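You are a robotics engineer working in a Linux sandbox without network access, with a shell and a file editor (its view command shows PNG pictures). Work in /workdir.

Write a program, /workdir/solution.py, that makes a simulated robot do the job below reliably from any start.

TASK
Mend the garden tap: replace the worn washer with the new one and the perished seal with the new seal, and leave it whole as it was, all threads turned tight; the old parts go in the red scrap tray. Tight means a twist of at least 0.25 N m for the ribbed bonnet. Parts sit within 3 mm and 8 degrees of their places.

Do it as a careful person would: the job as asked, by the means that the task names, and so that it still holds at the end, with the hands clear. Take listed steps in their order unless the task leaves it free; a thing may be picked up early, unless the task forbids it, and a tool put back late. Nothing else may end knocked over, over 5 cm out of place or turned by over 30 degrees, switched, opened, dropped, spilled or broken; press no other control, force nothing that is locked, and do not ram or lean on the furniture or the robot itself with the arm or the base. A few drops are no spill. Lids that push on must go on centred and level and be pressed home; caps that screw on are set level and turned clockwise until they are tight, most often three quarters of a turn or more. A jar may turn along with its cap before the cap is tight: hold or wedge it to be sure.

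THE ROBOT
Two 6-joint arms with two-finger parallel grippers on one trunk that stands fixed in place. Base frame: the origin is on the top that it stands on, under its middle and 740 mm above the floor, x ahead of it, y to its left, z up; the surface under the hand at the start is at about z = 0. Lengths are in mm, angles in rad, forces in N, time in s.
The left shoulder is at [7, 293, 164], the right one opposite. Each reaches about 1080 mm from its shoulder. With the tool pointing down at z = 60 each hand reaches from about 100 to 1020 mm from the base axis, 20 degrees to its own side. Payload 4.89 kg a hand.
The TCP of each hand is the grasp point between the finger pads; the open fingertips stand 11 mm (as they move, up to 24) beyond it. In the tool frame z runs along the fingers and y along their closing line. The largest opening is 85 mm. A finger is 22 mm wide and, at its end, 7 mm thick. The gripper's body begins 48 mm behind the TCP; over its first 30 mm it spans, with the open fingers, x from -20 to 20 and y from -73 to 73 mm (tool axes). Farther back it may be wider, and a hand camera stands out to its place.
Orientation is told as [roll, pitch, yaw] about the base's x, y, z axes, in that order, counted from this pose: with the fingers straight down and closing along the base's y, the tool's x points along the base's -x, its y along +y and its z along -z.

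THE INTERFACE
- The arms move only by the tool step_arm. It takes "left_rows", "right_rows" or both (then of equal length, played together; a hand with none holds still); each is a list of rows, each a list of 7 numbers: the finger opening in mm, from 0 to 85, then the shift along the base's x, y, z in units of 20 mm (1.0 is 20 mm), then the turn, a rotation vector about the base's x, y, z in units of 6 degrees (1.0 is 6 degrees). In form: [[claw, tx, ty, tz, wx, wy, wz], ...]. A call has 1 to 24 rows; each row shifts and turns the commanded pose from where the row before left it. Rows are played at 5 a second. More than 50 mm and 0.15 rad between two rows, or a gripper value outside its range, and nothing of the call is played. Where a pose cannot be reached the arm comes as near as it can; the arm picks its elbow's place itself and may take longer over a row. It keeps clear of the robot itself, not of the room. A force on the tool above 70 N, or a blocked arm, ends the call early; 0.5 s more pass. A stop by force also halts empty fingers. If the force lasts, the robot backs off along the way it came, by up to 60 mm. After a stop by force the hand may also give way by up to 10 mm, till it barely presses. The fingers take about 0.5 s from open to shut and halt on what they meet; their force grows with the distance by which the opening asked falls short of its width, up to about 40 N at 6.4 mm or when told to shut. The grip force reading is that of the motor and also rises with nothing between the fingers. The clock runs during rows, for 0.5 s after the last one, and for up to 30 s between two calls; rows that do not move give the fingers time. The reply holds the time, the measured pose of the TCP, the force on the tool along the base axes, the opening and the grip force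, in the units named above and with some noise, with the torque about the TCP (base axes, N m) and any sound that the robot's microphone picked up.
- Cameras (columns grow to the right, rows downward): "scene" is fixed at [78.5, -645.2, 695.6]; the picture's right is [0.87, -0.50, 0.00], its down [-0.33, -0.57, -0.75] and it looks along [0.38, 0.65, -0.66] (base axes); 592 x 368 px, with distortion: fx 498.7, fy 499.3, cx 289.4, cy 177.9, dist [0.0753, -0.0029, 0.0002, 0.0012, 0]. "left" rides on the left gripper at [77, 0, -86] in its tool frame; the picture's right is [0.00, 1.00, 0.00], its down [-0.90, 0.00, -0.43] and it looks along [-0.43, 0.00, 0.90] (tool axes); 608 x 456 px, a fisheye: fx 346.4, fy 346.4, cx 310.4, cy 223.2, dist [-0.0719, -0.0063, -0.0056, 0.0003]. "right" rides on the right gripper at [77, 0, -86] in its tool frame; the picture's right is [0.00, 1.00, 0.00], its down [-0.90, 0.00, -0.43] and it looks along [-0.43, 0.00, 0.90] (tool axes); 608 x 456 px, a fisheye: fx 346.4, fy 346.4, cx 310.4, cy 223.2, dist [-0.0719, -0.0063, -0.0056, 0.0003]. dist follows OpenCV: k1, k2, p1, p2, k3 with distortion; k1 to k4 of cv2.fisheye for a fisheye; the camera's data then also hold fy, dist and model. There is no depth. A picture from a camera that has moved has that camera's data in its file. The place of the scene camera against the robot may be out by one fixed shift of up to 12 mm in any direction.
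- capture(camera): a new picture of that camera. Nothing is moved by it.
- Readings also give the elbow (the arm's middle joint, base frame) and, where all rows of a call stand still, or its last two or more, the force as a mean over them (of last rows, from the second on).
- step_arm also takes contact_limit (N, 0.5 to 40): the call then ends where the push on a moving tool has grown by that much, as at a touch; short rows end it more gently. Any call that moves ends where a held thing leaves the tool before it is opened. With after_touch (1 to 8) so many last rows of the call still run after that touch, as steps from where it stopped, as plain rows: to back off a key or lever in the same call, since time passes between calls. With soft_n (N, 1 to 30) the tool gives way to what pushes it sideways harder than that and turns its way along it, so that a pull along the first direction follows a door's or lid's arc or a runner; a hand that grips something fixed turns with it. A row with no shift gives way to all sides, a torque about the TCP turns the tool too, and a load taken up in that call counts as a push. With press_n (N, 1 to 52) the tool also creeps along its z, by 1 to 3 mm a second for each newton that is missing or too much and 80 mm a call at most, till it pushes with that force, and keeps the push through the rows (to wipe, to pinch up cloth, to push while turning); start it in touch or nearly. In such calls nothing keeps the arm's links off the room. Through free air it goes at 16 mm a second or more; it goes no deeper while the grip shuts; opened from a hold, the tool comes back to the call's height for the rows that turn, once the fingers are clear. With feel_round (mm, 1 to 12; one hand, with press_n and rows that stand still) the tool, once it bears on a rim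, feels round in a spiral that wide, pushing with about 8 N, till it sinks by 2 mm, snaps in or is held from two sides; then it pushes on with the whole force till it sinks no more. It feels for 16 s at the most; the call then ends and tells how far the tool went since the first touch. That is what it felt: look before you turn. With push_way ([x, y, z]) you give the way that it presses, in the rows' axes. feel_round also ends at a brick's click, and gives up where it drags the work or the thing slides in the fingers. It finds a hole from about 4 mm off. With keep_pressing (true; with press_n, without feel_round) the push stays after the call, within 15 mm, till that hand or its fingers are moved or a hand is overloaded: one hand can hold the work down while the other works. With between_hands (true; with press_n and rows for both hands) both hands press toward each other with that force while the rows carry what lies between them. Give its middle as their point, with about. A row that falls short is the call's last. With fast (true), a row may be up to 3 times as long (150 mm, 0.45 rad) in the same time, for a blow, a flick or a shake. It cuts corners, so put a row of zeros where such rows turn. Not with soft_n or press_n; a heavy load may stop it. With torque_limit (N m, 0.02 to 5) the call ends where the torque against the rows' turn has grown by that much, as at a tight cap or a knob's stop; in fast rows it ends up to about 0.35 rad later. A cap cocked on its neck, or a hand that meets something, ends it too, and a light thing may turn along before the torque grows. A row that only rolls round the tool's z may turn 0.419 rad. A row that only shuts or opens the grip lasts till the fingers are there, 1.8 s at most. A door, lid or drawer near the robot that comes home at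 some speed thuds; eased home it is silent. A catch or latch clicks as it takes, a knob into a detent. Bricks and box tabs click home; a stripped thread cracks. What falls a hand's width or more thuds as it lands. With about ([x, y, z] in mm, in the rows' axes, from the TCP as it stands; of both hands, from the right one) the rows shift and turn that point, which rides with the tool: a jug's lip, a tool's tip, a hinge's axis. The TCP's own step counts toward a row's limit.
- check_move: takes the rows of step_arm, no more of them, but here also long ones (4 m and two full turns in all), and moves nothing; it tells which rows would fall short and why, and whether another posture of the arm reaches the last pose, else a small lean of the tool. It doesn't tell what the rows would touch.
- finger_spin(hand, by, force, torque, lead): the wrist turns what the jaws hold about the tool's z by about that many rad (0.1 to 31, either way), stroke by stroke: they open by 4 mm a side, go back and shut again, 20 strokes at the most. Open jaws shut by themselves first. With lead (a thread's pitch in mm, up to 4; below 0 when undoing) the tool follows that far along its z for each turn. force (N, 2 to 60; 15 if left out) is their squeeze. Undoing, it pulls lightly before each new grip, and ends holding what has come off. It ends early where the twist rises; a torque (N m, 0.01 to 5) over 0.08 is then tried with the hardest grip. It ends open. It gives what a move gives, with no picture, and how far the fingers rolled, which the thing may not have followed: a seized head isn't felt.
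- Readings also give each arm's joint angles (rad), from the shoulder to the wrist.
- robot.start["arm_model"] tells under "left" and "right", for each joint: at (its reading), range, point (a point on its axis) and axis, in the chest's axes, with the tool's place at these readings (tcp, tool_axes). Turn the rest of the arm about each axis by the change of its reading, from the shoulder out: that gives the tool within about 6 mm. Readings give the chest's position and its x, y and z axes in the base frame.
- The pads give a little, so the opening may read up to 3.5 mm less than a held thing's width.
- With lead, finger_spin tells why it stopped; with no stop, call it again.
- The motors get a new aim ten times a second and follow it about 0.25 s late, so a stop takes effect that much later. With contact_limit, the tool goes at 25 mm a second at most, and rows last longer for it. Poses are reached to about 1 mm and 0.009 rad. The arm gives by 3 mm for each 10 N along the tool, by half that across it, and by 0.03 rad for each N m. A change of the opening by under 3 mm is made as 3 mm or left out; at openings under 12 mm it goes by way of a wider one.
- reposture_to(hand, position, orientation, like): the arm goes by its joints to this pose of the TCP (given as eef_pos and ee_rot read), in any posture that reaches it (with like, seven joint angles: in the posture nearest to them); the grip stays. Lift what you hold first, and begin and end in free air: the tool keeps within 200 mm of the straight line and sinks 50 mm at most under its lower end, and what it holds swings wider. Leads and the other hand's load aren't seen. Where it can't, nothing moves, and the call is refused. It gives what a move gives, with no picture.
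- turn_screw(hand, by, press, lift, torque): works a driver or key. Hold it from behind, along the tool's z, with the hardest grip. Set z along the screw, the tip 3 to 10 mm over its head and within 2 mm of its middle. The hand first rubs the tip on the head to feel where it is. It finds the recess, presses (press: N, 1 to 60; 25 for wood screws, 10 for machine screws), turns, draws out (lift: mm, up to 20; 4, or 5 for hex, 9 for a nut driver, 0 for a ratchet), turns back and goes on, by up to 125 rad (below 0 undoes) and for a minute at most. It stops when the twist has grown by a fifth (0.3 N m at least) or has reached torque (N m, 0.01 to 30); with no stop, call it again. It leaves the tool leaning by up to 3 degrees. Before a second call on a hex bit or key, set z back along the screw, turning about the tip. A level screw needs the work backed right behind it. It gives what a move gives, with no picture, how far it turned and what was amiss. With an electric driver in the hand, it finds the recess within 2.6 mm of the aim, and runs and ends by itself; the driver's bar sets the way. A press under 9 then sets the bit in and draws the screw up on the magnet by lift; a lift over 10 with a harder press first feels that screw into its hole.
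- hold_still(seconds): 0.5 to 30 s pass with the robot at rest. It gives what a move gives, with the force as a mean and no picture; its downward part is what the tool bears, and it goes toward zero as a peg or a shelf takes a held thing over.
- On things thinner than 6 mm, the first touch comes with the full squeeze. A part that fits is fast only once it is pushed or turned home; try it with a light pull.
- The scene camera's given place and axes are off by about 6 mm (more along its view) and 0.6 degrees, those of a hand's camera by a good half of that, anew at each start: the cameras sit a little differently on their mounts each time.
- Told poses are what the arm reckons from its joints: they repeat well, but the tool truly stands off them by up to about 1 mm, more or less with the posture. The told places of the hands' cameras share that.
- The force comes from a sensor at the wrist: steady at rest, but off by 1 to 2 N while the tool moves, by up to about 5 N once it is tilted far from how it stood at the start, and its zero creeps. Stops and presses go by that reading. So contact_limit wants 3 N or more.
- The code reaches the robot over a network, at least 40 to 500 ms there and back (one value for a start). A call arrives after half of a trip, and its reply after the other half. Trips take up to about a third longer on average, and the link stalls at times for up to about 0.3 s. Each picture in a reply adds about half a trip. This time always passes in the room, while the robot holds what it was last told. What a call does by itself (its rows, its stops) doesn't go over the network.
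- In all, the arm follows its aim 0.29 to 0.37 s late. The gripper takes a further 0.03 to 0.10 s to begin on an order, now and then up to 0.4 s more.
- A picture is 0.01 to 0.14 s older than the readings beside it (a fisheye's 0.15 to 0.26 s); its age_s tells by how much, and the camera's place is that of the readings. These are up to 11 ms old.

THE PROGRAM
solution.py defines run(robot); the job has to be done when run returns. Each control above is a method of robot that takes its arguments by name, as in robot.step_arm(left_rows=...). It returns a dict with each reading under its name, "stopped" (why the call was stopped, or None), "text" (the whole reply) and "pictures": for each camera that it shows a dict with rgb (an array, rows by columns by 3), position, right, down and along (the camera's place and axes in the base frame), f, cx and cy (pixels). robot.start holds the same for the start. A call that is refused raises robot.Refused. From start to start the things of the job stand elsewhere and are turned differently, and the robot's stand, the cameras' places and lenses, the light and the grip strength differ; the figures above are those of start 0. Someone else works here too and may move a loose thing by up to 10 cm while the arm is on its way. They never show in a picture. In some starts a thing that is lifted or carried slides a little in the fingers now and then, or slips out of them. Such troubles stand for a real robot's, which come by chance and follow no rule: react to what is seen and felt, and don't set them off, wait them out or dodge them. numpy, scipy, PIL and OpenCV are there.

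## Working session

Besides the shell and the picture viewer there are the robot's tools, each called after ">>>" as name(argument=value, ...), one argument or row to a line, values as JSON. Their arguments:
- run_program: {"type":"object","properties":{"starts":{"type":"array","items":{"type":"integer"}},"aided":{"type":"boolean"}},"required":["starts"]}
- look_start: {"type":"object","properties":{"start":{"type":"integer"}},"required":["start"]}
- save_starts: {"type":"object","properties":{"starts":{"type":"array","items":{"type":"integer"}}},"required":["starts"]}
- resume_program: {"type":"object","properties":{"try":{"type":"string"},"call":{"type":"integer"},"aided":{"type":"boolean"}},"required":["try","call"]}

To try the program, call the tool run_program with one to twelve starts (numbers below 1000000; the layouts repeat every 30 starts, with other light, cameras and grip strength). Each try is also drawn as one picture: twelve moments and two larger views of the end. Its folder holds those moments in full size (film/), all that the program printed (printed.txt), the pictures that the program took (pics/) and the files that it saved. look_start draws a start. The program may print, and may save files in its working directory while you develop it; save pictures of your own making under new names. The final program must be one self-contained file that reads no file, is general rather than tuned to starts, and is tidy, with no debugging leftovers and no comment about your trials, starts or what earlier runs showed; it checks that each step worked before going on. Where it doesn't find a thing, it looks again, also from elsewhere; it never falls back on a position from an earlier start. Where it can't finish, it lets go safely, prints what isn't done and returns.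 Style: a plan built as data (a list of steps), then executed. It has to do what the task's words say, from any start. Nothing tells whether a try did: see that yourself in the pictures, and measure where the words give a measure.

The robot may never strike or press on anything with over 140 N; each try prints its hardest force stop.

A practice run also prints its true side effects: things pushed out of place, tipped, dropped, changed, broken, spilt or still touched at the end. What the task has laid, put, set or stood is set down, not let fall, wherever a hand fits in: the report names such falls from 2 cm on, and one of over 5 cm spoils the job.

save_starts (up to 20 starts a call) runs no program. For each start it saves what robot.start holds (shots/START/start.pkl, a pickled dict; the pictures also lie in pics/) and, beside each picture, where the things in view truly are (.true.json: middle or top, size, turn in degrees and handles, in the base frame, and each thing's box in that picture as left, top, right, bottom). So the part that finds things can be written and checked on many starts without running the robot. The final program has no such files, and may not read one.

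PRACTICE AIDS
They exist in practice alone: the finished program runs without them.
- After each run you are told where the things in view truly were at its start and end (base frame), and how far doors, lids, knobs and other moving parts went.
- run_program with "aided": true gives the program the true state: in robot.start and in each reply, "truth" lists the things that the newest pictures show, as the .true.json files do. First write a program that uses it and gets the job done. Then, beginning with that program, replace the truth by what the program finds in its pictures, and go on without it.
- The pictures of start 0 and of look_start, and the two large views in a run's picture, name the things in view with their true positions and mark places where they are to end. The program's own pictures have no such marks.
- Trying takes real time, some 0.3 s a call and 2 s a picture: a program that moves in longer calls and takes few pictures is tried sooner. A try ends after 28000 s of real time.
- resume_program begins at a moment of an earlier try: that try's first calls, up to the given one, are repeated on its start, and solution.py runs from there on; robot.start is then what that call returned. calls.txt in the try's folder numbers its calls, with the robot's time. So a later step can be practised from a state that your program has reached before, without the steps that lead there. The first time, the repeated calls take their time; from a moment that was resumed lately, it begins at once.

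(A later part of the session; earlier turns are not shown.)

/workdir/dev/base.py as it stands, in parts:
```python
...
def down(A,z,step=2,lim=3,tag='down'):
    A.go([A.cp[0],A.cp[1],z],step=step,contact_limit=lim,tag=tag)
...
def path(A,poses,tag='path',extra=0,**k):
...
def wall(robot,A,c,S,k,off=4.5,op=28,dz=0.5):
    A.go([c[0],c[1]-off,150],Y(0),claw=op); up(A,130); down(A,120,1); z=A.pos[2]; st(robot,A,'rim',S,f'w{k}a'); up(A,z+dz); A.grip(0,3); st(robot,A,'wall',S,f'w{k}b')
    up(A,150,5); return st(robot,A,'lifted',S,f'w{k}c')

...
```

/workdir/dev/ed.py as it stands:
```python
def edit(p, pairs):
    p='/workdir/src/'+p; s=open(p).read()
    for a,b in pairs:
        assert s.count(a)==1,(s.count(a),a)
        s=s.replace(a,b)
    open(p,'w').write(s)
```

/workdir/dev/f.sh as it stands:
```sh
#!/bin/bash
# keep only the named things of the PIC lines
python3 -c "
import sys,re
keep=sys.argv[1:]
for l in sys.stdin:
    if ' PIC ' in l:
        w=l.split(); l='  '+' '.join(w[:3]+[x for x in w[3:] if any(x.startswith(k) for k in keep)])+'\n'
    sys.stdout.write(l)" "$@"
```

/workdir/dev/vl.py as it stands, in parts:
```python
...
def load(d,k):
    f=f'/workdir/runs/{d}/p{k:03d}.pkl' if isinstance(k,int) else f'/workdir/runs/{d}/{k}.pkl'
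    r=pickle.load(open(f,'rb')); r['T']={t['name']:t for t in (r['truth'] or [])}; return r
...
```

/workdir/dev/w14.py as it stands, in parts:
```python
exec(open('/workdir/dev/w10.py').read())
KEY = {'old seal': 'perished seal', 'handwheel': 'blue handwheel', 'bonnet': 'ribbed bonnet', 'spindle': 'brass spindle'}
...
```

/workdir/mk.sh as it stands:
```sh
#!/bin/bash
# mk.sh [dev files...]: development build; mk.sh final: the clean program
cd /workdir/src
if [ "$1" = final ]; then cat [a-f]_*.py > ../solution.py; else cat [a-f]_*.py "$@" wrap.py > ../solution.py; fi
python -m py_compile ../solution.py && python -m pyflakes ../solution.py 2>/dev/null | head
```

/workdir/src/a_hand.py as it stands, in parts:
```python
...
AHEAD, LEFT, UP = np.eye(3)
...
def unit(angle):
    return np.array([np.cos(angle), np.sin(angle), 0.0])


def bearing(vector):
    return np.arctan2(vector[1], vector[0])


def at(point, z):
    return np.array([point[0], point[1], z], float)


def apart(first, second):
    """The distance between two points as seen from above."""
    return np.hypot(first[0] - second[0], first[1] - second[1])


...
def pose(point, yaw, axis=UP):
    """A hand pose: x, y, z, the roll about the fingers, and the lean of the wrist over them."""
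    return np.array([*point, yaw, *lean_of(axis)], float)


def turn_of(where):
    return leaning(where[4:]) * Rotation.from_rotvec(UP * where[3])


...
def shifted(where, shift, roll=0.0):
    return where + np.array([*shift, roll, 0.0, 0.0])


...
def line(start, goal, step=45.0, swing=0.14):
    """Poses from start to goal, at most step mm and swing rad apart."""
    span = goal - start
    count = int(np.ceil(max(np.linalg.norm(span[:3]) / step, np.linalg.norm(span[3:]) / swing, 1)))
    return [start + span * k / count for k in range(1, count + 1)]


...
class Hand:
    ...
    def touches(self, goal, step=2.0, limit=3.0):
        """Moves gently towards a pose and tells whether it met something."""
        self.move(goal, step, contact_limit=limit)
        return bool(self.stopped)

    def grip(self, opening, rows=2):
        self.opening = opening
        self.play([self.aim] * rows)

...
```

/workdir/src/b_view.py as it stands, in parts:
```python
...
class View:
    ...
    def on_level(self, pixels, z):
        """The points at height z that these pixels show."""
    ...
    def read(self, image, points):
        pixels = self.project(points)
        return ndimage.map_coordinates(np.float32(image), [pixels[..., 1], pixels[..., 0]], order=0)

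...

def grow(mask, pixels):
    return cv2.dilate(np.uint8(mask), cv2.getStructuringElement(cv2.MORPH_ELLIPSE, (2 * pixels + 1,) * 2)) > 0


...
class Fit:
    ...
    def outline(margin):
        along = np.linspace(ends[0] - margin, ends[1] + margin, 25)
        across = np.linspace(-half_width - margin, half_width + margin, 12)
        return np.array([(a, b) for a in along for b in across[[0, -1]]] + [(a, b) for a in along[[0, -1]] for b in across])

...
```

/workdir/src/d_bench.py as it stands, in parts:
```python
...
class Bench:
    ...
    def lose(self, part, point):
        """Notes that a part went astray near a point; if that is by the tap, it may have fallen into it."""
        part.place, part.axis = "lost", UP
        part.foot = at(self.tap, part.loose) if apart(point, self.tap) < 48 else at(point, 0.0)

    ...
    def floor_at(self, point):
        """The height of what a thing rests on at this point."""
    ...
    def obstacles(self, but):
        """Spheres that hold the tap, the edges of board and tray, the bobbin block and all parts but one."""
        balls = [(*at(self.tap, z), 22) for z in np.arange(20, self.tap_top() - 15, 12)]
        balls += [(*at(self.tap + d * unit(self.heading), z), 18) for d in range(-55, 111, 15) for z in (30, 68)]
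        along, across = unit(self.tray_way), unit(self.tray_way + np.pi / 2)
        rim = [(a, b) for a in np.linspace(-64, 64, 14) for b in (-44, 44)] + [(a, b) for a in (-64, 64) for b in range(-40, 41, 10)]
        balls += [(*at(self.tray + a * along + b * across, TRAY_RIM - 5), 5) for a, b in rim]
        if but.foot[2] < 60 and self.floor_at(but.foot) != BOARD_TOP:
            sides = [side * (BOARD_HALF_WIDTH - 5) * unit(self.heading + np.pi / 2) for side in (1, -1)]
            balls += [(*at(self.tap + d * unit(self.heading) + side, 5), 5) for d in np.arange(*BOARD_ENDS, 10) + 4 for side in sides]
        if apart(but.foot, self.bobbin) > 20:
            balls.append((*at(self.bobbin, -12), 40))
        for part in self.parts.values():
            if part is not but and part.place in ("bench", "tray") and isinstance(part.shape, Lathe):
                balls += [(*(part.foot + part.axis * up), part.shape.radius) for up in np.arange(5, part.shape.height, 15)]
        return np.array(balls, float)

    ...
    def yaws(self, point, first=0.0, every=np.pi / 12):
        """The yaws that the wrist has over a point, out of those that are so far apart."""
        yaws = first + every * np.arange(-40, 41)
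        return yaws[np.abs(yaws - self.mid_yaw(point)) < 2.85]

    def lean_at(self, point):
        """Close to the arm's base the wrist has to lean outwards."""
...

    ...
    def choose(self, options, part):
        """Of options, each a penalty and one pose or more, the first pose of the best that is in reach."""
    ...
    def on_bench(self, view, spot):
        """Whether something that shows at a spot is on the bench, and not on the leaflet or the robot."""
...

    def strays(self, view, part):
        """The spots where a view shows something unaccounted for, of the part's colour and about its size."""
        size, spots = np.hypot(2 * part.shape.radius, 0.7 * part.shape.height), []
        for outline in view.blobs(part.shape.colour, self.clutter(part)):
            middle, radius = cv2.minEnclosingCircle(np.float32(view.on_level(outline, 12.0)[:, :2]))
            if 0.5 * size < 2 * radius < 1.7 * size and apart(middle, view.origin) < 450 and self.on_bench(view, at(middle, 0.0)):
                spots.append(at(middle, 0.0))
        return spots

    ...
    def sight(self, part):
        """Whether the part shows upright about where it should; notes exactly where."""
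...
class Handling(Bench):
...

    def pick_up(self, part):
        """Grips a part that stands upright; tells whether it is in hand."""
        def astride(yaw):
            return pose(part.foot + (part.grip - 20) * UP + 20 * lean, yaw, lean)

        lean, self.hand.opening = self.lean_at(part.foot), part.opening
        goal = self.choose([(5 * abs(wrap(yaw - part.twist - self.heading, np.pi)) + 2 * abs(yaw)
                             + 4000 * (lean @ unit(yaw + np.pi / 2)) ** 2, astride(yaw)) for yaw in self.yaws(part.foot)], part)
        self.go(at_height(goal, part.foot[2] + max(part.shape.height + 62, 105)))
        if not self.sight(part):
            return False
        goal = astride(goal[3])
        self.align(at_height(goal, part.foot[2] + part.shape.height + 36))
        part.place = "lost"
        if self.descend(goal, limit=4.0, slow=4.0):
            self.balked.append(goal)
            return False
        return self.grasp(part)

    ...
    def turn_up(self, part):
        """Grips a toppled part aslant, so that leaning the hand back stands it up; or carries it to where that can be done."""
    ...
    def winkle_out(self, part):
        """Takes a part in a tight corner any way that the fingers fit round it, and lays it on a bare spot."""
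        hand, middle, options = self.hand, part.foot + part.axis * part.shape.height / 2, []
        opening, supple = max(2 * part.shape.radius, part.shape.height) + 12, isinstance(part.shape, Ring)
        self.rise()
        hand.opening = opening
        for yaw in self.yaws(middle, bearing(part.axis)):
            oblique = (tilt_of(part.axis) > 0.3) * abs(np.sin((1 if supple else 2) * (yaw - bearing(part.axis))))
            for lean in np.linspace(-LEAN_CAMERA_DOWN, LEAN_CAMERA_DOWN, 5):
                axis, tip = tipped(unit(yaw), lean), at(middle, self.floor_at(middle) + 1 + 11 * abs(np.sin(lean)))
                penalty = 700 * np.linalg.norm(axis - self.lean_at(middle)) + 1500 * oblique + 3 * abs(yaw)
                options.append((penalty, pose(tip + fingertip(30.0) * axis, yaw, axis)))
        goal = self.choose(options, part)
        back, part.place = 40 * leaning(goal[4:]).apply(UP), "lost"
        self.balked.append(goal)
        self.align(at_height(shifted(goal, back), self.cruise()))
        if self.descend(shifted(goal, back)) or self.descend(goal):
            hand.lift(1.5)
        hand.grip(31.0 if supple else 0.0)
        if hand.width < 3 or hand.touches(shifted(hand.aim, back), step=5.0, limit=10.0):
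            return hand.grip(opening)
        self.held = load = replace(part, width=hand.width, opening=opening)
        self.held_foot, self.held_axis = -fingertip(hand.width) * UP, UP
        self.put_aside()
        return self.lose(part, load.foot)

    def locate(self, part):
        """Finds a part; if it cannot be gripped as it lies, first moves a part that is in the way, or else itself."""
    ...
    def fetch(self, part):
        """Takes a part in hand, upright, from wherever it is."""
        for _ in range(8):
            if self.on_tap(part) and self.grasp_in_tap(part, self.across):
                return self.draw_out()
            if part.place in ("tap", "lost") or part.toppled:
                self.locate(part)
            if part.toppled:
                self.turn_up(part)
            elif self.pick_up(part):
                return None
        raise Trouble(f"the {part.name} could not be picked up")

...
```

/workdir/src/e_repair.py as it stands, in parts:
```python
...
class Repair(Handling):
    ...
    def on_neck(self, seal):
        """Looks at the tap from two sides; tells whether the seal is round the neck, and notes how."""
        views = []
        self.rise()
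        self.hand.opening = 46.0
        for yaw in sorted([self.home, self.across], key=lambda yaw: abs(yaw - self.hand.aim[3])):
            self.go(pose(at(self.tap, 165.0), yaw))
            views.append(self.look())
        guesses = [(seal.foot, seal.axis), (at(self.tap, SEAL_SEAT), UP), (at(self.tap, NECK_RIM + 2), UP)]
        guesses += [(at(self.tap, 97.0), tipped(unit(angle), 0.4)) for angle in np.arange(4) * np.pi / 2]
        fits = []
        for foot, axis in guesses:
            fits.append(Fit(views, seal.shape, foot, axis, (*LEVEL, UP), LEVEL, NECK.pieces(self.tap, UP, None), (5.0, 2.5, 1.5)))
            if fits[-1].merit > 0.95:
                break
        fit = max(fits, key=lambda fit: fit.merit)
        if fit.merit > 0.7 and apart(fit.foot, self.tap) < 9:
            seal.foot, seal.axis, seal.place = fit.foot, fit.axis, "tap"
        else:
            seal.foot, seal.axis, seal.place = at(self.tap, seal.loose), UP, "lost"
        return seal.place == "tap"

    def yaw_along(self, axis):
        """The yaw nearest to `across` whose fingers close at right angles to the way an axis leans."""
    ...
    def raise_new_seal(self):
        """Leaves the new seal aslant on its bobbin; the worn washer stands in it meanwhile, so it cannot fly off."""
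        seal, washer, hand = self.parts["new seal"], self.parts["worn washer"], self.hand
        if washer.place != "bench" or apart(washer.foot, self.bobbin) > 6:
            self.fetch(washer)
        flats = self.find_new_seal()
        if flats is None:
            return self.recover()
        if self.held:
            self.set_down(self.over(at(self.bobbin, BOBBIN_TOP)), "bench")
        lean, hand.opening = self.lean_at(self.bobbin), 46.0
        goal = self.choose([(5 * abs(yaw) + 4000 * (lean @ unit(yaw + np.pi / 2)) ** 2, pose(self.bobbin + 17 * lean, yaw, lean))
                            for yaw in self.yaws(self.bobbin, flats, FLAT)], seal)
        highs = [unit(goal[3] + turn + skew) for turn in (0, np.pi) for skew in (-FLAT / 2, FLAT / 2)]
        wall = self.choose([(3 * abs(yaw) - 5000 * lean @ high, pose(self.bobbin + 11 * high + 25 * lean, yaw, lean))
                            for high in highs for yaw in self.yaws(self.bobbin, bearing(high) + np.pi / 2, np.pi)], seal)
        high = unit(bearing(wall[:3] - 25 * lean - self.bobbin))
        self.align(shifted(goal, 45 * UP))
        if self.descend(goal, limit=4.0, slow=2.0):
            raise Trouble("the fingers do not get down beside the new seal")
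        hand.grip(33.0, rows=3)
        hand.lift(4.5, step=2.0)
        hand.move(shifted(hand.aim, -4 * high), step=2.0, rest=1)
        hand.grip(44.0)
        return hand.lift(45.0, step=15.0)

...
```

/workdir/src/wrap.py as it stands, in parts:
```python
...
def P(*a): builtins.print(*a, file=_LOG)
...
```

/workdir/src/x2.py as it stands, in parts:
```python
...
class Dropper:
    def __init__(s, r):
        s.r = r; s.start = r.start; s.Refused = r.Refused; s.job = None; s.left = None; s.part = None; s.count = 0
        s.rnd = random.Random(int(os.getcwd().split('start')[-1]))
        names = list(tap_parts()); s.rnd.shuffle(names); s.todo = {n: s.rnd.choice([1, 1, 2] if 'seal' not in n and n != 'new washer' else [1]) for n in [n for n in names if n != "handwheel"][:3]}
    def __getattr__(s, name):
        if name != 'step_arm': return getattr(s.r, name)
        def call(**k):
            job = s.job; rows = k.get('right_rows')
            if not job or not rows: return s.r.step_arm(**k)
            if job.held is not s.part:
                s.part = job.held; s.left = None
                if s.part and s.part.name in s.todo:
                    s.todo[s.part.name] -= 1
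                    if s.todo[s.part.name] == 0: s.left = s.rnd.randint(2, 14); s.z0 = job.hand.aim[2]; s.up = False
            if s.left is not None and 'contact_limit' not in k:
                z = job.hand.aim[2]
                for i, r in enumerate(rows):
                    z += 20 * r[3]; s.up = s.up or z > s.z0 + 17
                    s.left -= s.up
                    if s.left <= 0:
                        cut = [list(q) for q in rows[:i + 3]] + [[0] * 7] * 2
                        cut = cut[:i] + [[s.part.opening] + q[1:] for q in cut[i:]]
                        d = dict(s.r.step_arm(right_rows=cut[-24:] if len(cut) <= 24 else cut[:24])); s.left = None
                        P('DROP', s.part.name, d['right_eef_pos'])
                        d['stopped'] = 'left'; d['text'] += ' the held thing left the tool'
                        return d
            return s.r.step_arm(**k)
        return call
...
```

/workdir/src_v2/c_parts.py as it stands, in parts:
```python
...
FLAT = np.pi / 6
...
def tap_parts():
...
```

View /workdir/v/a.png

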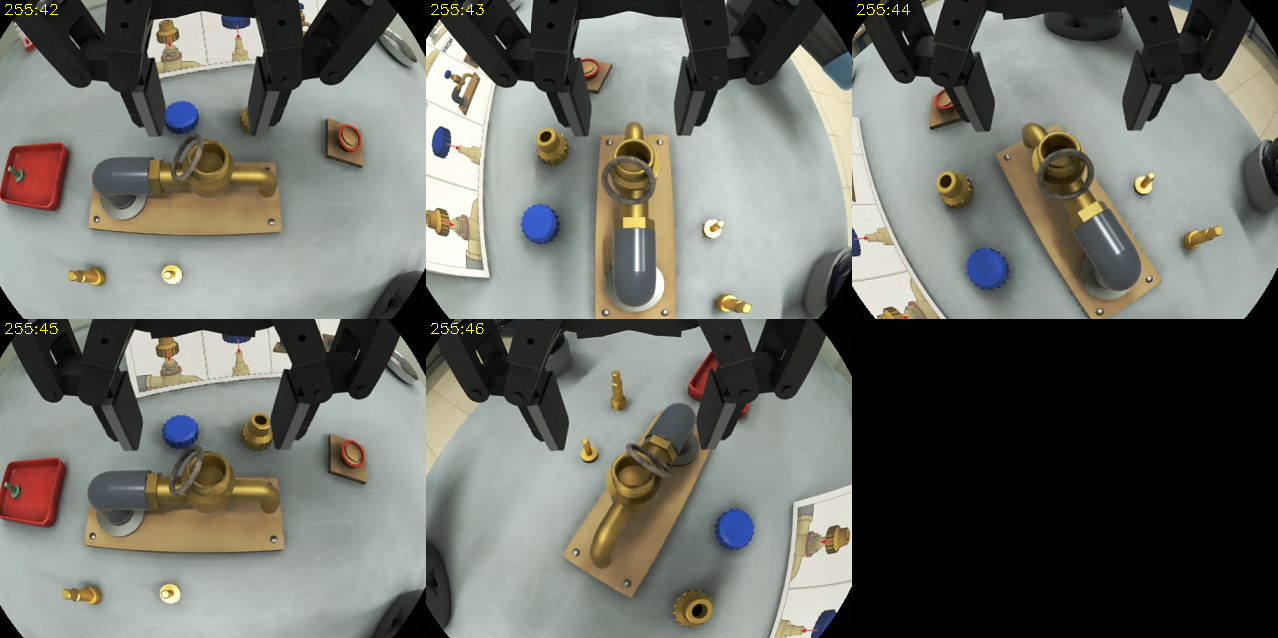

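```bash
cd /workdir; grep -n -e DROP -e "AT " -e SURVEY -e "^> \(turn_up\|winkle\|put_aside\|take_by\)" -e "< choose" runs/062_start250/log.txt | cut -c1-150 | sed -n 1,70p; python - <<'E'
import pickle,glob
for f in sorted(glob.glob('/workdir/runs/062_start250/p*.pkl')):
    r=pickle.load(open(f,'rb'))
    for t in r['truth'] or []:
        if 'leaflet' in t['name']: print(f[-7:-4],t['centre'],t.get('yaw'),end=' | ')
E
```

```text
31:SURVEY [ 2.4  -1.74 -1.17] [-0.1   0.2  -0.06] [266.64 -49.53   0.  ] 1.5707963267948966 [286.97 199.14   4.  ] [ 281.1  -223.57   21.  ] [177.65 -
46:> put_aside [] 
49:< choose [175.67, 32.0, 23.1, 0.0, 0.0, -0.01]
101:> put_aside [] 
104:< choose [179.67, -140.0, 24.2, 0.0, 0.0, 0.0]
129:> put_aside [] 
132:< choose [355.87, -140.0, 56.0, 0.0, 0.0, 0.0]
134:DROP spindle [297.0, -79.5, 203.0]
167:   AT spindle lost [266.64 -49.53 124.75] tilt 0 way 0 [sc 1.00 al 1.00 seen 1.00 ov 0.74]
187:   AT spindle lost [266.64 -49.53 124.75] tilt 0 way 0 [sc 1.00 al 1.00 seen 1.00 ov 0.74]
196:   AT spindle bench [415.07 -84.62   8.67] tilt 95 way -67 [sc 0.99 al 0.96 seen 1.00 ov 0.88]
199:> turn_up ['spindle'] 
203:< choose [413.83, -81.67, 26.45, -1.17, -0.32, -0.14]
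230:   AT spindle bench [414.85 -84.93   8.67] tilt 95 way -66 [sc 0.99 al 0.98 seen 0.99 ov 0.89]
233:> turn_up ['spindle'] 
237:< choose [413.57, -82.0, 26.45, -1.16, -0.32, -0.14]
265:   AT spindle bench [414.89 -85.07   8.67] tilt 95 way -66 [sc 0.99 al 0.98 seen 0.98 ov 0.89]
267:> winkle_out ['spindle'] 
271:< choose [407.57, -88.34, 26.73, 0.42, 0.14, -0.32]
280:> put_aside [] 
283:< choose [356.0, -140.0, 24.34, 0.0, 0.0, 0.0]
307:   AT spindle bench [ 364.53 -162.51    8.67] tilt 95 way -89 [sc 0.98 al 0.99 seen 1.00 ov 0.88]
310:> turn_up ['spindle'] 
314:< choose [364.69, -176.38, 23.45, -1.56, 1.0, 0.01]
323:> put_aside [] 
326:< choose [356.0, -125.34, 42.28, -1.57, -0.66, -0.0]
351:   AT spindle bench [ 355.66 -139.48   30.25] tilt 0 way 0 [sc 0.97 al 1.00 seen 1.00 ov 0.88]
357:< choose [355.66, -139.48, 55.5, 0.0, 0.0, 0.0]
362:   AT spindle bench [ 355.65 -139.78   30.25] tilt 0 way 0 [sc 0.98 al 1.00 seen 1.00 ov 0.90]
371:> put_aside [] 
374:< choose [356.55, -140.0, 55.7, 0.0, 0.0, 0.0]
415:   AT new seal bench [ 281.41 -222.84   23.45] tilt 0 way -148 [sc 1.00 al 1.00 seen 1.00 ov 0.80]
422:< choose [281.38, -222.84, 66.7, 0.0, 0.0, 0.0]
433:< choose [281.41, -222.84, 38.0, -0.14, 0.0, 0.0]
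436:< choose [291.54, -227.13, 46.0, 1.17, 0.0, 0.0]
452:< choose [281.73, -222.89, 66.5, 0.0, 0.0, 0.0]
457:   AT worn washer bench [ 282.02 -222.74   38.5 ] tilt 0 way 0 [sc 0.99 al 1.00 seen 1.00 ov 0.92]
470:< choose [286.48, 229.14, 48.5, 0.0, 0.0, -0.0]
484:   AT worn washer tray [286.36 229.63  20.5 ] tilt 0 way 0 [sc 0.96 al 1.00 seen 0.99 ov 0.86]
515:< choose [277.51, 187.53, 30.7, 3.67, 0.22, -0.38]
517:DROP old seal [270.1, -13.7, 160.0]
539:   AT old seal lost [260.72   4.65   0.  ] tilt 0 way 0 [sc 0.99 al 0.64 seen 0.28 ov 0.40]
557:   AT old seal bench [198.87  -8.14   4.14] tilt 1 way 177 [sc 1.00 al 1.00 seen 1.00 ov 0.84]
560:> take_by_wall ['old seal'] 
563:< choose [202.49, -21.67, 28.32, 0.26, 0.0, 0.0]
577:< choose [294.28, 188.71, 24.01, 2.62, -0.01, -0.01]
592:   AT old seal tray [286.43 176.3    6.2 ] tilt 0 way 0 [sc 0.99 al 1.00 seen 1.00 ov 0.85]
613:   AT new seal bench [ 278.15 -221.35   24.2 ] tilt 6 way 168 [sc 1.00 al 1.00 seen 1.00 ov 0.81]
617:> take_by_wall ['new seal', -0.16] 
620:< choose [290.94, -227.04, 48.38, 1.15, 0.0, 0.0]
648:   AT new seal tap [266.07 -49.08  99.99] tilt 24 way 139 [sc 0.99 al 1.00 seen 0.96 ov 0.86]
655:< choose [177.65, -54.92, 44.5, 1.05, 0.0, 0.0]
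660:   AT new washer bench [178.02 -56.17  16.5 ] tilt 0 way 0 [sc 1.00 al 1.00 seen 1.00 ov 0.93]
670:DROP new washer [257.1, -50.2, 178.7]
703:   AT new washer lost [266.64 -49.53 104.5 ] tilt 0 way 0 [sc 1.00 al 1.00 seen 1.00 ov 0.93]
719:   AT new washer lost [266.64 -49.53 104.5 ] tilt 0 way 0 [sc 1.00 al 1.00 seen 1.00 ov 0.93]
740:   AT new washer bench [125.81 -53.11  16.5 ] tilt 0 way 0 [sc 0.97 al 1.00 seen 1.00 ov 0.87]
746:< choose [125.81, -53.11, 44.5, 0.52, 0.0, 0.0]
751:   AT new washer bench [125.78 -53.05  16.5 ] tilt 0 way 0 [sc 1.00 al 1.00 seen 1.00 ov 0.91]
776:   AT new seal tap [265.8  -49.1  100.18] tilt 25 way 139 [sc 0.99 al 1.00 seen 0.94 ov 0.86]
792:   AT new seal tap [265.9  -49.72  90.96] tilt 3 way -33 [sc 0.99 al 1.00 seen 0.65 ov 0.83]
801:< choose [356.25, -140.41, 55.5, 0.0, 0.0, 0.0]
806:   AT spindle bench [ 356.33 -140.     30.25] tilt 0 way 0 [sc 0.98 al 1.00 seen 1.00 ov 0.90]
830:< choose [180.28, -140.3, 24.6, 0.26, 0.0, 0.0]
835:   AT bonnet bench [ 180.38 -139.89   18.5 ] tilt 0 way 0 [sc 1.00 al 1.00 seen 0.99 ov 0.95]
879:< choose [176.0, 32.0, 22.7, 0.0, 0.0, 0.0]
884:   AT handwheel bench [176.02  32.24  11.25] tilt 0 way 0 [sc 1.00 al 1.00 seen 1.00 ov 0.94]
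001 [524.0, -55.0, 133.0] -86.0 | 002 [524.0, -55.0, 133.0] -86.0 | 003 [524.0, -55.0, 133.0] -86.0 | 004 [524.0, -55.0, 133.0] -86.0 | 005 [524.0, -55.0, 133.0] -86.0 | 006 [524.0, -55.0, 133.0] -86.0 | 007 [524.0, -55.0, 133.0] -86.0 | 008 [524.0, -55.0, 133.0] -86.0 | 009 [524.0, -55.0, 133.0] -86.0 | 010 [524.0, -55.0, 133.0] -86.0 | 011 [524.0, -55.0, 133.0] -86.0 | 012 [524.0, -55.0, 133.0] -86.0 | 013 [524.0, -55.0, 133.0] -86.0 | 014 [524.0, -55.0, 133.0] -86.0 | 015 [524.0, -55.0, 133.0] -86.0 | 016 [524.0, -55.0, 133.0] -86.0 | 017 [524.0, -55.0, 133.0] -86.0 | 018 [524.0, -55.0, 133.0] -86.0 | 019 [524.0, -55.0, 133.0] -86.0 | 020 [524.0, -55.0, 133.0] -86.0 | 021 [524.0, -55.0, 133.0] -86.0 | 022 [526.0, -55.0, 133.0] -85.0 | 023 [526.0, -55.0, 133.0] -85.0 | 024 [526.0, -55.0, 133.0] -85.0 | 025 [527.0, -55.0, 133.0] -85.0 | 026 [527.0, -55.0, 133.0] -85.0 | 027 [527.0, -55.0, 133.0] -85.0 | 028 [542.0, -54.0, 133.0] -83.0 | 029 [542.0, -54.0, 133.0] -83.0 | 030 [542.0, -54.0, 133.0] -83.0 | 031 [542.0, -54.0, 133.0] -83.0 | 032 [542.0, -54.0, 133.0] -83.0 | 033 [542.0, -54.0, 133.0] -83.0 | 034 [542.0, -54.0, 133.0] -83.0 | 035 [542.0, -54.0, 133.0] -83.0 | 036 [542.0, -54.0, 133.0] -83.0 | 037 [542.0, -54.0, 133.0] -83.0 | 038 [542.0, -54.0, 133.0] -83.0 | 039 [542.0, -54.0, 133.0] -83.0 | 040 [542.0, -54.0, 133.0] -83.0 | 041 [542.0, -54.0, 133.0] -83.0 | 042 [542.0, -54.0, 133.0] -83.0 | 043 [542.0, -54.0, 133.0] -83.0 | 044 [542.0, -54.0, 133.0] -83.0 | 045 [542.0, -54.0, 133.0] -83.0 | 046 [542.0, -54.0, 133.0] -83.0 | 047 [542.0, -54.0, 133.0] -83.0 | 048 [542.0, -54.0, 133.0] -83.0 | 049 [542.0, -54.0, 133.0] -83.0 | 050 [542.0, -54.0, 133.0] -83.0 | 051 [542.0, -54.0, 133.0] -83.0 | 052 [542.0, -54.0, 133.0] -83.0 | 053 [542.0, -54.0, 133.0] -83.0 |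 054 [542.0, -54.0, 133.0] -83.0 | 055 [542.0, -54.0, 133.0] -83.0 | 056 [542.0, -54.0, 133.0] -83.0 | 057 [542.0, -54.0, 133.0] -83.0 | 058 [542.0, -54.0, 133.0] -83.0 | 059 [542.0, -54.0, 133.0] -83.0 | 060 [542.0, -54.0, 133.0] -83.0 | 061 [542.0, -54.0, 133.0] -83.0 | 062 [542.0, -54.0, 133.0] -83.0 | 063 [542.0, -54.0, 133.0] -83.0 | 064 [542.0, -54.0, 133.0] -83.0 | 065 [542.0, -54.0, 133.0] -83.0 | 066 [542.0, -54.0, 133.0] -83.0 | 067 [542.0, -54.0, 133.0] -83.0 | 068 [542.0, -54.0, 133.0] -83.0 | 069 [542.0, -54.0, 133.0] -83.0 | 070 [542.0, -54.0, 133.0] -83.0 | 071 [542.0, -54.0, 133.0] -83.0 | 072 [542.0, -54.0, 133.0] -83.0 | 073 [542.0, -54.0, 133.0] -83.0 | 074 [542.0, -54.0, 133.0] -83.0 | 075 [542.0, -54.0, 133.0] -83.0 | 076 [542.0, -54.0, 133.0] -83.0 | 077 [542.0, -54.0, 133.0] -83.0 | 078 [542.0, -54.0, 133.0] -83.0 | 079 [542.0, -54.0, 133.0] -83.0 | 
```

```bash
cd /workdir; sed -n 612,1000p runs/062_start269/log.txt | grep -v "check every" | dev/f.sh newwash tray | grep -v -e "^> study" -e "^< study" -e "search" -e "locate" -e "recognise" -e "w 70" -e "w 69" -e "^> choose" | sed -e "s/stopped in row \([0-9]*\) (right hand): the force on the tool changed.*/TOUCH \1/" | awk '/PIC/{n++; if(n%3!=1) next} {print}' | cut -c1-170 | head -120
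```

```text
   AT new washer bench [ 260.07 -111.71    7.34] tilt 102 way 72 [sc 0.97 al 0.88 seen 0.46 ov 0.71]
> turn_up ['new washer'] 
< choose [266.09, -93.04, 23.55, 1.26, -0.95, 0.31]
  #356 step11 t614 [266.0, -93.1, 156.2] [-0.007, 1.0, 1.255] F [-1.4, 3.6, 1.4] Tz 0.24 w 24.1  
  #357 step24 t619 [266.1, -93.2, 62.5] [-0.005, 1.0, 1.255] F [-1.3, 4.1, 0.9] Tz 0.24 w 24.1 {'contact_limit': 3.0} ['TOUCH 22
  #358 step1 t620 [266.2, -93.2, 63.6] [-0.007, 0.998, 1.255] F [-1.1, 4.0, 0.8] Tz 0.2 w 24.1  
> grasp ['new washer'] 
  #359 step2 t622 [265.6, -92.6, 63.2] [0.002, 1.007, 1.262] F [-1.0, 3.8, 1.6] Tz 0.19 w 0.0  
  #360 step2 t623 [265.7, -92.6, 63.2] [0.002, 1.007, 1.262] F [-0.4, 2.9, 1.4] Tz 0.15 w 24.1  
< grasp False
  #361 step3 t625 [264.8, -92.8, 156.3] [0.002, 1.004, 1.262] F [-0.6, 4.1, 1.0] Tz 0.15 w 24.1  
  #364 PIC 55 newwash[258,-112,15]/114 tray[311,-140,11]
   AT new washer bench [ 258.98 -112.36   16.29] tilt 117 way 62 [sc 0.97 al 0.86 seen 0.44 ov 0.82]
> winkle_out ['new washer'] 
< choose [269.23, -101.32, 25.97, 0.82, -0.51, 0.48]
  #373 step23 t643 [286.0, -83.7, 155.7] [-0.007, 0.702, 0.824] F [-0.4, 1.7, 0.7] Tz 0.09 w 44.9  
  #374 step2 t644 [286.7, -81.6, 155.7] [-0.007, 0.7, 0.822] F [-0.9, 1.4, 0.5] Tz 0.1 w 44.9  
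  #375 step2 t646 [286.7, -83.1, 155.5] [-0.007, 0.7, 0.822] F [-0.4, 1.8, 0.5] Tz 0.09 w 44.9  
  #376 step24 t651 [286.8, -82.5, 58.6] [-0.007, 0.7, 0.822] F [0.4, 2.0, 0.1] Tz 0.07 w 44.9 {'contact_limit': 3.0} 
  #377 step2 t652 [286.9, -82.5, 55.6] [-0.007, 0.7, 0.822] F [-1.1, 1.4, 0.4] Tz 0.14 w 44.9 {'contact_limit': 3.0} 
  #378 step14 t655 [273.9, -96.4, 34.1] [-0.007, 0.7, 0.822] F [-0.5, 2.0, 0.5] Tz 0.13 w 44.9 {'contact_limit': 3.0} ['TOUCH 8
  #379 step1 t656 [274.6, -95.7, 35.3] [-0.007, 0.7, 0.822] F [-0.7, 1.8, 0.1] Tz 0.11 w 44.9  
  #380 step2 t658 [276.2, -95.5, 42.4] [-0.003, 0.703, 0.838] F [0.3, 0.4, 22.4] Tz 0.7 w 8.8  
  #381 step8 t659 [278.8, -92.8, 47.4] [-0.002, 0.707, 0.831] F [-0.2, 3.0, 1.6] Tz 0.15 w 0.0 {'contact_limit': 10.0} ['TOUCH 4
  #382 step2 t660 [278.5, -92.8, 46.4] [-0.004, 0.707, 0.831] F [-1.2, 2.0, -0.7] Tz 0.17 w 44.9  
  #383 step3 t662 [277.5, -93.4, 156.0] [-0.003, 0.703, 0.831] F [-0.8, 1.5, -0.3] Tz 0.09 w 44.9  
  #386 PIC 58 newwash[261,-112,12]/126 tray[312,-139,11]
   AT new washer bench [ 261.62 -112.95    7.34] tilt 102 way 68 [sc 0.97 al 0.85 seen 0.35 ov 0.70]
> turn_up ['new washer'] 
< choose [266.21, -101.5, 27.88, 1.19, -0.32, 0.13]
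  #395 step24 t680 [266.7, -100.5, 155.5] [0.002, 0.349, 1.185] F [-0.4, 0.5, -0.1] Tz 0.01 w 23.7  
  #396 step1 t681 [266.0, -101.3, 155.6] [0.002, 0.349, 1.185] F [-0.5, 1.0, 0.4] Tz 0.02 w 23.7  
  #397 step24 t687 [266.2, -101.6, 57.3] [0.005, 0.351, 1.196] F [0.3, 1.2, 0.8] Tz -0.02 w 23.7 {'contact_limit': 3.0} ['TOUCH 23
  #398 step1 t688 [266.1, -101.4, 58.6] [0.002, 0.351, 1.194] F [-0.9, 0.8, -0.4] Tz 0.02 w 23.7  
> grasp ['new washer'] 
  #399 step2 t689 [266.0, -101.4, 58.5] [0.002, 0.351, 1.194] F [-0.7, 1.1, -0.5] Tz 0.02 w 0.0  
  #400 step2 t691 [266.0, -101.4, 58.5] [0.002, 0.351, 1.194] F [-0.4, 0.7, -0.9] Tz -0.01 w 24.1  
< grasp False
  #401 step3 t692 [266.0, -101.6, 156.2] [0.002, 0.347, 1.194] F [0.3, 0.5, -0.5] Tz -0.04 w 24.1  
  #404 PIC 61 newwash[261,-112,12]/126 tray[312,-139,11]
   AT new washer bench [ 261.62 -112.18   12.7 ] tilt 131 way 72 [sc 0.99 al 1.00 seen 0.31 ov 0.93]
> winkle_out ['new washer'] 
< choose [268.78, -108.56, 26.73, 0.47, -0.16, 0.31]
  #413 step20 t710 [280.1, -103.4, 155.6] [0.0, 0.347, 0.468] F [-1.1, 0.0, -0.9] Tz -0.01 w 44.9  
  #414 step2 t711 [280.9, -102.6, 155.6] [0.0, 0.347, 0.466] F [-0.7, -0.3, -1.2] Tz -0.04 w 44.9  
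  #415 step24 t716 [281.3, -102.4, 64.0] [0.0, 0.347, 0.466] F [0.1, 0.4, -0.1] Tz 0.0 w 44.9 {'contact_limit': 3.0} 
  #416 step15 t719 [273.3, -106.0, 39.4] [-0.002, 0.349, 0.466] F [0.8, 0.4, 0.5] Tz 0.0 w 44.9 {'contact_limit': 3.0} ['TOUCH 8
  #417 step1 t720 [273.2, -106.1, 40.6] [0.0, 0.348, 0.466] F [0.3, 0.1, -1.0] Tz -0.03 w 44.9  
  #418 step2 t722 [275.6, -105.4, 47.8] [-0.002, 0.344, 0.466] F [-0.1, 0.4, 18.4] Tz 0.0 w 0.0  
  #419 step2 t724 [275.8, -105.3, 48.3] [-0.002, 0.344, 0.466] F [-0.2, 0.0, -1.0] Tz -0.04 w 44.9  
  #420 step3 t725 [272.8, -106.5, 156.4] [-0.002, 0.34, 0.466] F [-0.4, 0.4, -0.9] Tz -0.01 w 44.9  
  #423 PIC 64 newwash[261,-108,12]/126 tray[315,-138,11]
   AT new washer bench [ 263.85 -110.86    7.34] tilt 102 way -101 [sc 0.89 al 0.96 seen 0.39 ov 0.72]
> turn_up ['new washer'] 
< choose [262.42, -118.06, 25.6, -1.77, 0.0, 0.0]
  #431 step24 t744 [263.1, -119.0, 156.2] [-0.004, 0.002, -1.213] F [0.4, -0.3, -0.6] Tz -0.02 w 24.4  
  #432 step5 t746 [263.2, -118.9, 155.9] [0.0, 0.0, -1.77] F [0.0, 0.1, -0.9] Tz 0.0 w 24.4  
  #433 step2 t747 [262.5, -118.2, 155.7] [0.0, 0.0, -1.768] F [0.2, 0.0, -1.0] Tz -0.01 w 24.4  
  #434 step24 t752 [262.5, -117.1, 62.0] [-0.002, 0.0, -1.768] F [1.2, 0.3, -1.0] Tz -0.03 w 24.4 {'contact_limit': 3.0} ['TOUCH 21
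  #435 step1 t753 [262.7, -117.1, 62.9] [0.0, 0.0, -1.768] F [0.9, -0.2, -1.2] Tz -0.02 w 24.4  
> grasp ['new washer'] 
  #436 step2 t754 [262.5, -117.2, 63.0] [0.0, 0.0, -1.768] F [0.7, 0.2, -1.2] Tz -0.03 w 0.0  
  #437 step2 t756 [262.5, -117.3, 63.0] [0.0, 0.0, -1.768] F [0.4, 0.1, -1.4] Tz -0.03 w 24.1  
< grasp False
  #438 step3 t757 [261.8, -117.6, 156.1] [0.0, 0.0, -1.768] F [0.7, 0.0, -1.1] Tz -0.05 w 24.1  
  #441 PIC 67 newwash[261,-108,12]/126 tray[315,-138,11]
   AT new washer bench [ 261.72 -108.73    7.34] tilt 102 way -117 [sc 0.93 al 0.96 seen 0.46 ov 0.79]
> winkle_out ['new washer'] 
< choose [272.82, -118.91, 25.97, -0.74, 0.47, 0.52]
  #450 step22 t774 [291.9, -135.0, 156.1] [-0.004, 0.696, -0.74] F [-1.2, -0.6, -3.4] Tz -0.14 w 44.9  
  #451 step2 t775 [292.2, -136.3, 156.1] [-0.002, 0.705, -0.74] F [-0.9, -0.1, -2.9] Tz -0.08 w 44.9  
  #452 step24 t780 [292.1, -136.3, 58.4] [-0.002, 0.705, -0.74] F [-0.4, -0.8, -2.8] Tz -0.1 w 44.9 {'contact_limit': 3.0} 
  #453 step2 t782 [292.2, -136.3, 55.4] [-0.002, 0.705, -0.74] F [0.0, -1.1, -3.5] Tz -0.1 w 44.9 {'contact_limit': 3.0} 
  #454 step14 t784 [278.8, -123.7, 33.9] [-0.004, 0.705, -0.74] F [-0.4, -0.9, -3.0] Tz -0.13 w 44.9 {'contact_limit': 3.0} ['TOUCH 9
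  #455 step1 t785 [278.3, -124.4, 34.9] [-0.002, 0.703, -0.74] F [-0.8, -1.2, -3.9] Tz -0.15 w 44.9  
  #456 step2 t787 [281.9, -124.1, 39.9] [0.014, 0.705, -0.742] F [3.6, -0.1, 11.3] Tz -0.48 w 6.8  
  #457 step8 t790 [297.6, -142.1, 65.5] [-0.004, 0.705, -0.74] F [-0.5, -0.1, -4.1] Tz -0.08 w 3.2 {'contact_limit': 10.0} 
> put_aside [] 
< choose [220.0, 40.0, 24.6, -0.52, 0.0, 0.0]
  #459 step10 t793 [219.8, 39.7, 178.0] [0.004, -0.002, -0.527] F [0.4, -1.3, -2.1] Tz -0.01 w 3.2  
  #460 PIC 70 newwash[273,-117,7]/103 tray[266,61,150]/43
< choose [416.0, -264.0, 24.6, 0.0, 0.0, 0.0]
  #462 step10 t796 [372.6, -199.0, 177.9] [0.009, 0.003, -0.117] F [0.2, 0.2, -0.9] Tz -0.02 w 0.0  ['stopped in row 8 (right hand): the held thing left the tool; the com
  #463 step2 t797 [372.7, -198.8, 177.9] [0.007, 0.003, -0.117] F [0.6, 0.5, -0.6] Tz -0.02 w 0.0  
<! put_aside Trouble('the arm did not get there') 
<! winkle_out Trouble('the arm did not get there') 
<! fetch Trouble('the arm did not get there') 
<! drop_in Trouble('the arm did not get there') 
> recover [] 
  #464 step1 t798 [372.7, -198.8, 178.8] [0.007, 0.003, -0.117] F [0.7, 0.2, -0.9] Tz -0.02 w 0.0  
> put_aside [] 
< choose [220.0, 40.0, 24.6, -0.52, 0.0, 0.0]
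  #466 step8 t801 [220.2, 40.5, 178.9] [-0.003, 0.002, -0.525] F [0.2, -0.5, -0.7] Tz -0.02 w 0.0  
> set_down [[220.0, 40.0, 24.6, -0.52, 0.0, 0.0], 'bench'] 
  #468 step3 t803 [219.9, 39.5, 46.3] [-0.003, 0.002, -0.525] F [0.1, 0.0, -0.7] Tz -0.02 w 0.0  
  #469 step13 t805 [220.1, 39.9, 24.1] [0.006, 0.0, -0.525] F [0.3, -0.4, -0.1] Tz 0.0 w 0.0 {'contact_limit': 3.0} ['TOUCH 9
> release ['bench'] 
  #470 step2 t807 [219.9, 39.7, 24.1] [0.007, 0.0, -0.525] F [0.6, 0.3, -0.8] Tz -0.02 w 44.5  
  #471 step5 t809 [220.1, 39.8, 65.1] [0.007, 0.0, -0.525] F [0.0, 0.9, -0.4] Tz -0.02 w 44.5  
> drop_in ['new washer'] 
> fetch ['new washer'] 
  #472 step3 t810 [220.0, 39.7, 156.1] [0.007, 0.0, -0.525] F [-0.2, 0.7, -1.4] Tz -0.03 w 44.5  
  #478 PIC 73 newwash[273,-117,7]/103 tray[411,-130,11]
   AT new washer tray [ 274.1  -117.14   11.34] tilt 102 way 66 [sc 0.97 al 1.00 seen 0.75 ov 0.86]
> turn_up ['new washer'] 
< choose [279.05, -105.84, 31.88, 1.16, -0.32, 0.14]
  #483 step9 t824 [279.1, -105.4, 156.0] [0.004, 0.349, 1.161] F [-0.3, 1.7, 0.0] Tz 0.01 w 24.1  
  #484 step24 t830 [279.3, -105.4, 41.8] [0.004, 0.349, 1.161] F [-0.2, 1.3, 0.9] Tz 0.02 w 24.1 {'contact_limit': 3.0} 
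  #485 step7 t832 [279.4, -105.2, 31.2] [0.004, 0.349, 1.161] F [-0.3, 1.6, 0.0] Tz 0.01 w 24.1 {'contact_limit': 3.0} 
> grasp ['new washer'] 
  #486 step2 t834 [279.5, -104.7, 33.4] [-0.005, 0.349, 1.157] F [0.5, 2.1, 5.5] Tz -0.02 w 0.0  
  #487 step2 t836 [279.4, -104.8, 33.7] [-0.004, 0.352, 1.157] F [-0.3, 1.4, 0.1] Tz 0.02 w 24.1  
< grasp False
  #488 step3 t837 [278.9, -105.1, 155.9] [-0.005, 0.349, 1.157] F [-0.2, 1.1, -0.6] Tz -0.01 w 24.1  
  #494 PIC 76 newwash[282,-120,7]/103 tray[411,-130,11]
   AT new washer tray [ 283.13 -120.37   11.34] tilt 102 way 76 [sc 0.95 al 1.00 seen 0.70 ov 0.83]
> turn_up ['new washer'] 
< choose [286.1, -108.39, 31.88, 1.33, -0.34, 0.08]
  #499 step24 t853 [284.4, -110.3, 156.0] [-0.052, 0.33, 1.185] F [-0.6, 1.2, 0.3] Tz 0.02 w 24.1  
  #500 step2 t855 [286.1, -108.8, 156.1] [0.003, 0.347, 1.328] F [-0.3, 1.6, 0.2] Tz 0.0 w 24.1  
```

```bash
cd /workdir; cat dev/ed.py; cat > /tmp/e.py <<'E'
import sys; sys.path.insert(0,'/workdir/dev')
from ed import edit
edit('/workdir/src/a_hand.py', [("""    span = goal - start
    count = int(np.ceil(max(np.linalg.norm(span[:3]) / step, np.linalg.norm(span[3:]) / swing, 1)))
""","""    span = goal - start
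    turn = max(100 * (turn_of(end + span / 100) * turn_of(end).inv()).magnitude() for end in (start, start + span / 2, goal))
    count = int(np.ceil(max(np.linalg.norm(span[:3]) / step, turn / swing, 1) - 1e-6))
""")])
edit('/workdir/src/b_view.py', [("""def grow(mask, pixels):""", """def thickest(outline):
    \"\"\"The pixel that lies deepest inside an outline.\"\"\"
    depth = ndimage.distance_transform_edt(cv2.fillPoly(np.zeros(outline.max(axis=0)[::-1] + 2, np.uint8), [outline], 1))
    return np.unravel_index(np.argmax(depth), depth.shape)[::-1]


def grow(mask, pixels):""")])
edit('/workdir/src/d_bench.py', [
("""            if part is not but and part.place in ("bench", "tray") and isinstance(part.shape, Lathe):
""","""            if apart(part.foot, but.foot) > 8 and part.place in ("bench", "tray") and isinstance(part.shape, Lathe):
"""),
("""            if 0.5 * size < 2 * radius < 1.7 * size and apart(middle, view.origin) < 450 and self.on_bench(view, at(middle, 0.0)):
""","""            touching = isinstance(part.shape, Lathe) and 1.7 * size < 2 * radius < 3.2 * size
            middle = view.on_level(thickest(outline), 12.0) if touching else middle
            fits = touching or 0.5 * size < 2 * radius < 1.7 * size
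            if fits and apart(middle, view.origin) < 450 and self.on_bench(view, at(middle, 0.0)):
"""),
("""    def pick_up(self, part):
        \"\"\"Grips a part that stands upright; tells whether it is in hand.\"\"\"
""","""    def pick_up(self, part, just_seen=False):
        \"\"\"Grips a part that stands upright; tells whether it is in hand.\"\"\"
"""),
("""        if not self.sight(part):
            return False
""","""        if not self.sight(part) and not just_seen:
            return False
"""),
("""            if part.place in ("tap", "lost") or part.toppled:
                self.locate(part)
            if part.toppled:
                self.turn_up(part)
            elif self.pick_up(part):
                return None
""","""            views = self.locate(part) if part.place in ("tap", "lost") or part.toppled else []
            if part.toppled:
                self.turn_up(part)
            elif self.pick_up(part, just_seen=bool(views)):
                return None
"""),
("""        opening, supple = max(2 * part.shape.radius, part.shape.height) + 12, isinstance(part.shape, Ring)
""","""        opening, supple = max(2 * part.shape.radius, part.shape.height) + 12, isinstance(part.shape, Ring)
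        thinnest = 0.0 if supple else 2 * part.shape.outline[:, 0].min() - 1.5
        floor = max(self.floor_at(middle), middle[2] - 7 if middle[2] > 60 else 0.0)
"""),
("""at(middle, self.floor_at(middle) + 1 + 11 * abs(np.sin(lean)))""","""at(middle, floor + 1 + 11 * abs(np.sin(lean)))"""),
("""        hand.grip(31.0 if supple else 0.0)
        if hand.width < 3 or hand.touches(shifted(hand.aim, back), step=5.0, limit=10.0):
            return hand.grip(opening)
""","""        hand.grip(31.0 if supple else 0.0)
        low = hand.aim
        if hand.width < thinnest or hand.touches(shifted(low, back), step=5.0, limit=10.0) or hand.width < thinnest:
            hand.touches(low, step=5.0)
            return hand.grip(opening)
"""),
])
edit('/workdir/src/e_repair.py', [
("""        lean, hand.opening = self.lean_at(self.bobbin), 46.0
        goal = self.choose([(5 * abs(yaw) + 4000 * (lean @ unit(yaw + np.pi / 2)) ** 2, pose(self.bobbin + 17 * lean, yaw, lean))
                            for yaw in self.yaws(self.bobbin, flats, FLAT)], seal)
        highs = [unit(goal[3] + turn + skew) for turn in (0, np.pi) for skew in (-FLAT / 2, FLAT / 2)]
""","""        lean, hand.opening = self.lean_at(self.bobbin), 46.0
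        goal = self.choose([(5 * abs(yaw) + 4000 * (lean @ unit(yaw + np.pi / 2)) ** 2, pose(self.bobbin + 17 * lean, yaw, lean))
                            for yaw in self.yaws(self.bobbin, flats, FLAT)], seal)
        hand.opening = seal.opening
        highs = [unit(goal[3] + turn + skew) for turn in (0, np.pi) for skew in (-FLAT / 2, FLAT / 2)]
"""),
("""        high = unit(bearing(wall[:3] - 25 * lean - self.bobbin))
""","""        high, hand.opening = unit(bearing(wall[:3] - 25 * lean - self.bobbin)), 46.0
"""),
("""        if fit.merit > 0.7 and apart(fit.foot, self.tap) < 9:
            seal.foot, seal.axis, seal.place = fit.foot, fit.axis, "tap"
        else:
            seal.foot, seal.axis, seal.place = at(self.tap, seal.loose), UP, "lost"
""","""        seal.foot, seal.axis, seal.place = fit.foot, fit.axis, "tap"
        if fit.merit > 0.85 and 9 <= apart(fit.foot, self.tap) < 40 and 70 < fit.foot[2] < 115:
            self.winkle_out(seal)
        elif fit.merit < 0.7 or apart(fit.foot, self.tap) >= 9:
            self.lose(seal, self.tap)
"""),
("""        \"\"\"Looks at the tap from two sides; tells whether the seal is round the neck, and notes how.\"\"\"""",
 """        \"\"\"Looks from two sides whether the seal is round the neck, and notes how; one caught beside it is taken down.\"\"\""""),
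])
E
python /tmp/e.py; ./mk.sh; python dev/w14.py bonnet:062_start259:4
```

```text
def edit(p, pairs):
    p='/workdir/src/'+p; s=open(p).read()
    for a,b in pairs:
        assert s.count(a)==1,(s.count(a),a)
        s=s.replace(a,b)
    open(p,'w').write(s)
Traceback (most recent call last):
  File "/tmp/e.py", line 3, in <module>
    edit('/workdir/src/a_hand.py', [("""    span = goal - start
    ~~~~^^^^^^^^^^^^^^^^^^^^^^^^^^^^^^^^^^^^^^^^^^^^^^^^^^^^^^^
  File "/workdir/dev/ed.py", line 2, in edit
    p='/workdir/src/'+p; s=open(p).read()
                           ~~~~^^^
FileNotFoundError: [Errno 2] No such file or directory: '/workdir/src//workdir/src/a_hand.py'
```

```bash
cd /workdir; sed -i "s#/workdir/src/##" /tmp/e.py; python /tmp/e.py; ./mk.sh; sed -i 's/c=np.array(t\[.centre.\]) if t else np.zeros(3)/c=np.array(t["centre"]) if t else np.array([spot[0],spot[1],18.])/' dev/w14.py; python dev/w14.py bonnet:062_start259:4
```

```text
miss 259 bonnet [12, 13, 14] off 0 nothing z 18 tilt None
FALSE 259 bonnet 20 off   0 sc 1.00 al 0.89 seen 0.93 ov 0.84 err [39.1 -5.1  0.5] z 18 tilt 180/None 3s
FALSE 259 bonnet 23 off   0 sc 1.00 al 0.87 seen 0.93 ov 0.83 err [-5.8 11.7  0.5] z 18 tilt 180/None 3s
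miss 259 bonnet [29] off 0 nothing z 18 tilt None
```

```bash
cd /workdir; python - <<'E'
import pickle,glob
for k in (1,8,11,12,20):
    r=pickle.load(open(f'/workdir/runs/062_start259/p{k:03d}.pkl','rb'))
    print(k,str(r['truth'])[:400])
E
grep -c "PIC [0-9]* $" runs/06*/log.txt | grep -v ":0"
```

```text
1 [{'name': 'new washer', 'centre': [369.0, -114.0, 16.0], 'size': [19.0, 19.0, 32.0], 'yaw': -168.0, 'tilt': 0, 'foot_top_z': [0.0, 33.0]}, {'name': 'new seal', 'centre': [321.0, -332.0, 21.0], 'size': [37.0, 37.0, 4.0], 'yaw': -97.0, 'tilt': 0, 'foot_top_z': [19.0, 23.0]}, {'name': 'ribbed bonnet', 'centre': [268.0, -150.0, 110.0], 'size': [38.0, 38.0, 37.0], 'yaw': -90.0, 'tilt': 0, 'foot_top_z':
8 [{'name': 'new washer', 'centre': [369.0, -114.0, 16.0], 'size': [19.0, 19.0, 32.0], 'yaw': -168.0, 'tilt': 0, 'foot_top_z': [0.0, 33.0]}, {'name': 'new seal', 'centre': [321.0, -332.0, 21.0], 'size': [37.0, 37.0, 4.0], 'yaw': -97.0, 'tilt': 0, 'foot_top_z': [19.0, 23.0]}, {'name': 'ribbed bonnet', 'centre': [268.0, -150.0, 110.0], 'size': [38.0, 38.0, 37.0], 'yaw': -90.0, 'tilt': 0, 'foot_top_z':
11 [{'name': 'new washer', 'centre': [369.0, -114.0, 16.0], 'size': [19.0, 19.0, 32.0], 'yaw': -168.0, 'tilt': 0, 'foot_top_z': [0.0, 33.0]}, {'name': 'new seal', 'centre': [321.0, -332.0, 21.0], 'size': [37.0, 37.0, 4.0], 'yaw': -97.0, 'tilt': 0, 'foot_top_z': [19.0, 23.0]}, {'name': 'brass spindle', 'centre': [269.0, -150.0, 125.0], 'size': [20.0, 20.0, 60.0], 'yaw': -90.0, 'tilt': 0, 'foot_top_z':
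12 []
20 []
runs/060_start216/log.txt:39
runs/062_start241/log.txt:7
runs/062_start242/log.txt:10
runs/062_start253/log.txt:7
runs/062_start259/log.txt:58
```

```bash
cd /workdir; python - <<'E'
s=open('src/x2.py').read()
a=s.index("        names = list(tap_parts())"); b=s.index("    def __getattr__")
s=s[:a]+"        s.todo = {'bonnet': 1}; s.more = 2\n"+s[b:]
s=s.replace("P('DROP', s.part.name, d['right_eef_pos'])","P('DROP', s.part.name, d['right_eef_pos']); s.more -= 1; s.todo['bonnet'] = s.rnd.choice([1, 2, 2, 3, 3]) if s.more > 0 else -1")
s=s.replace("s.left = s.rnd.randint(2, 14)","s.left = s.rnd.randint(2, 26)")
open('src/x5.py','w').write(s)
E
./mk.sh x5.py
```

```text
(no output)
```

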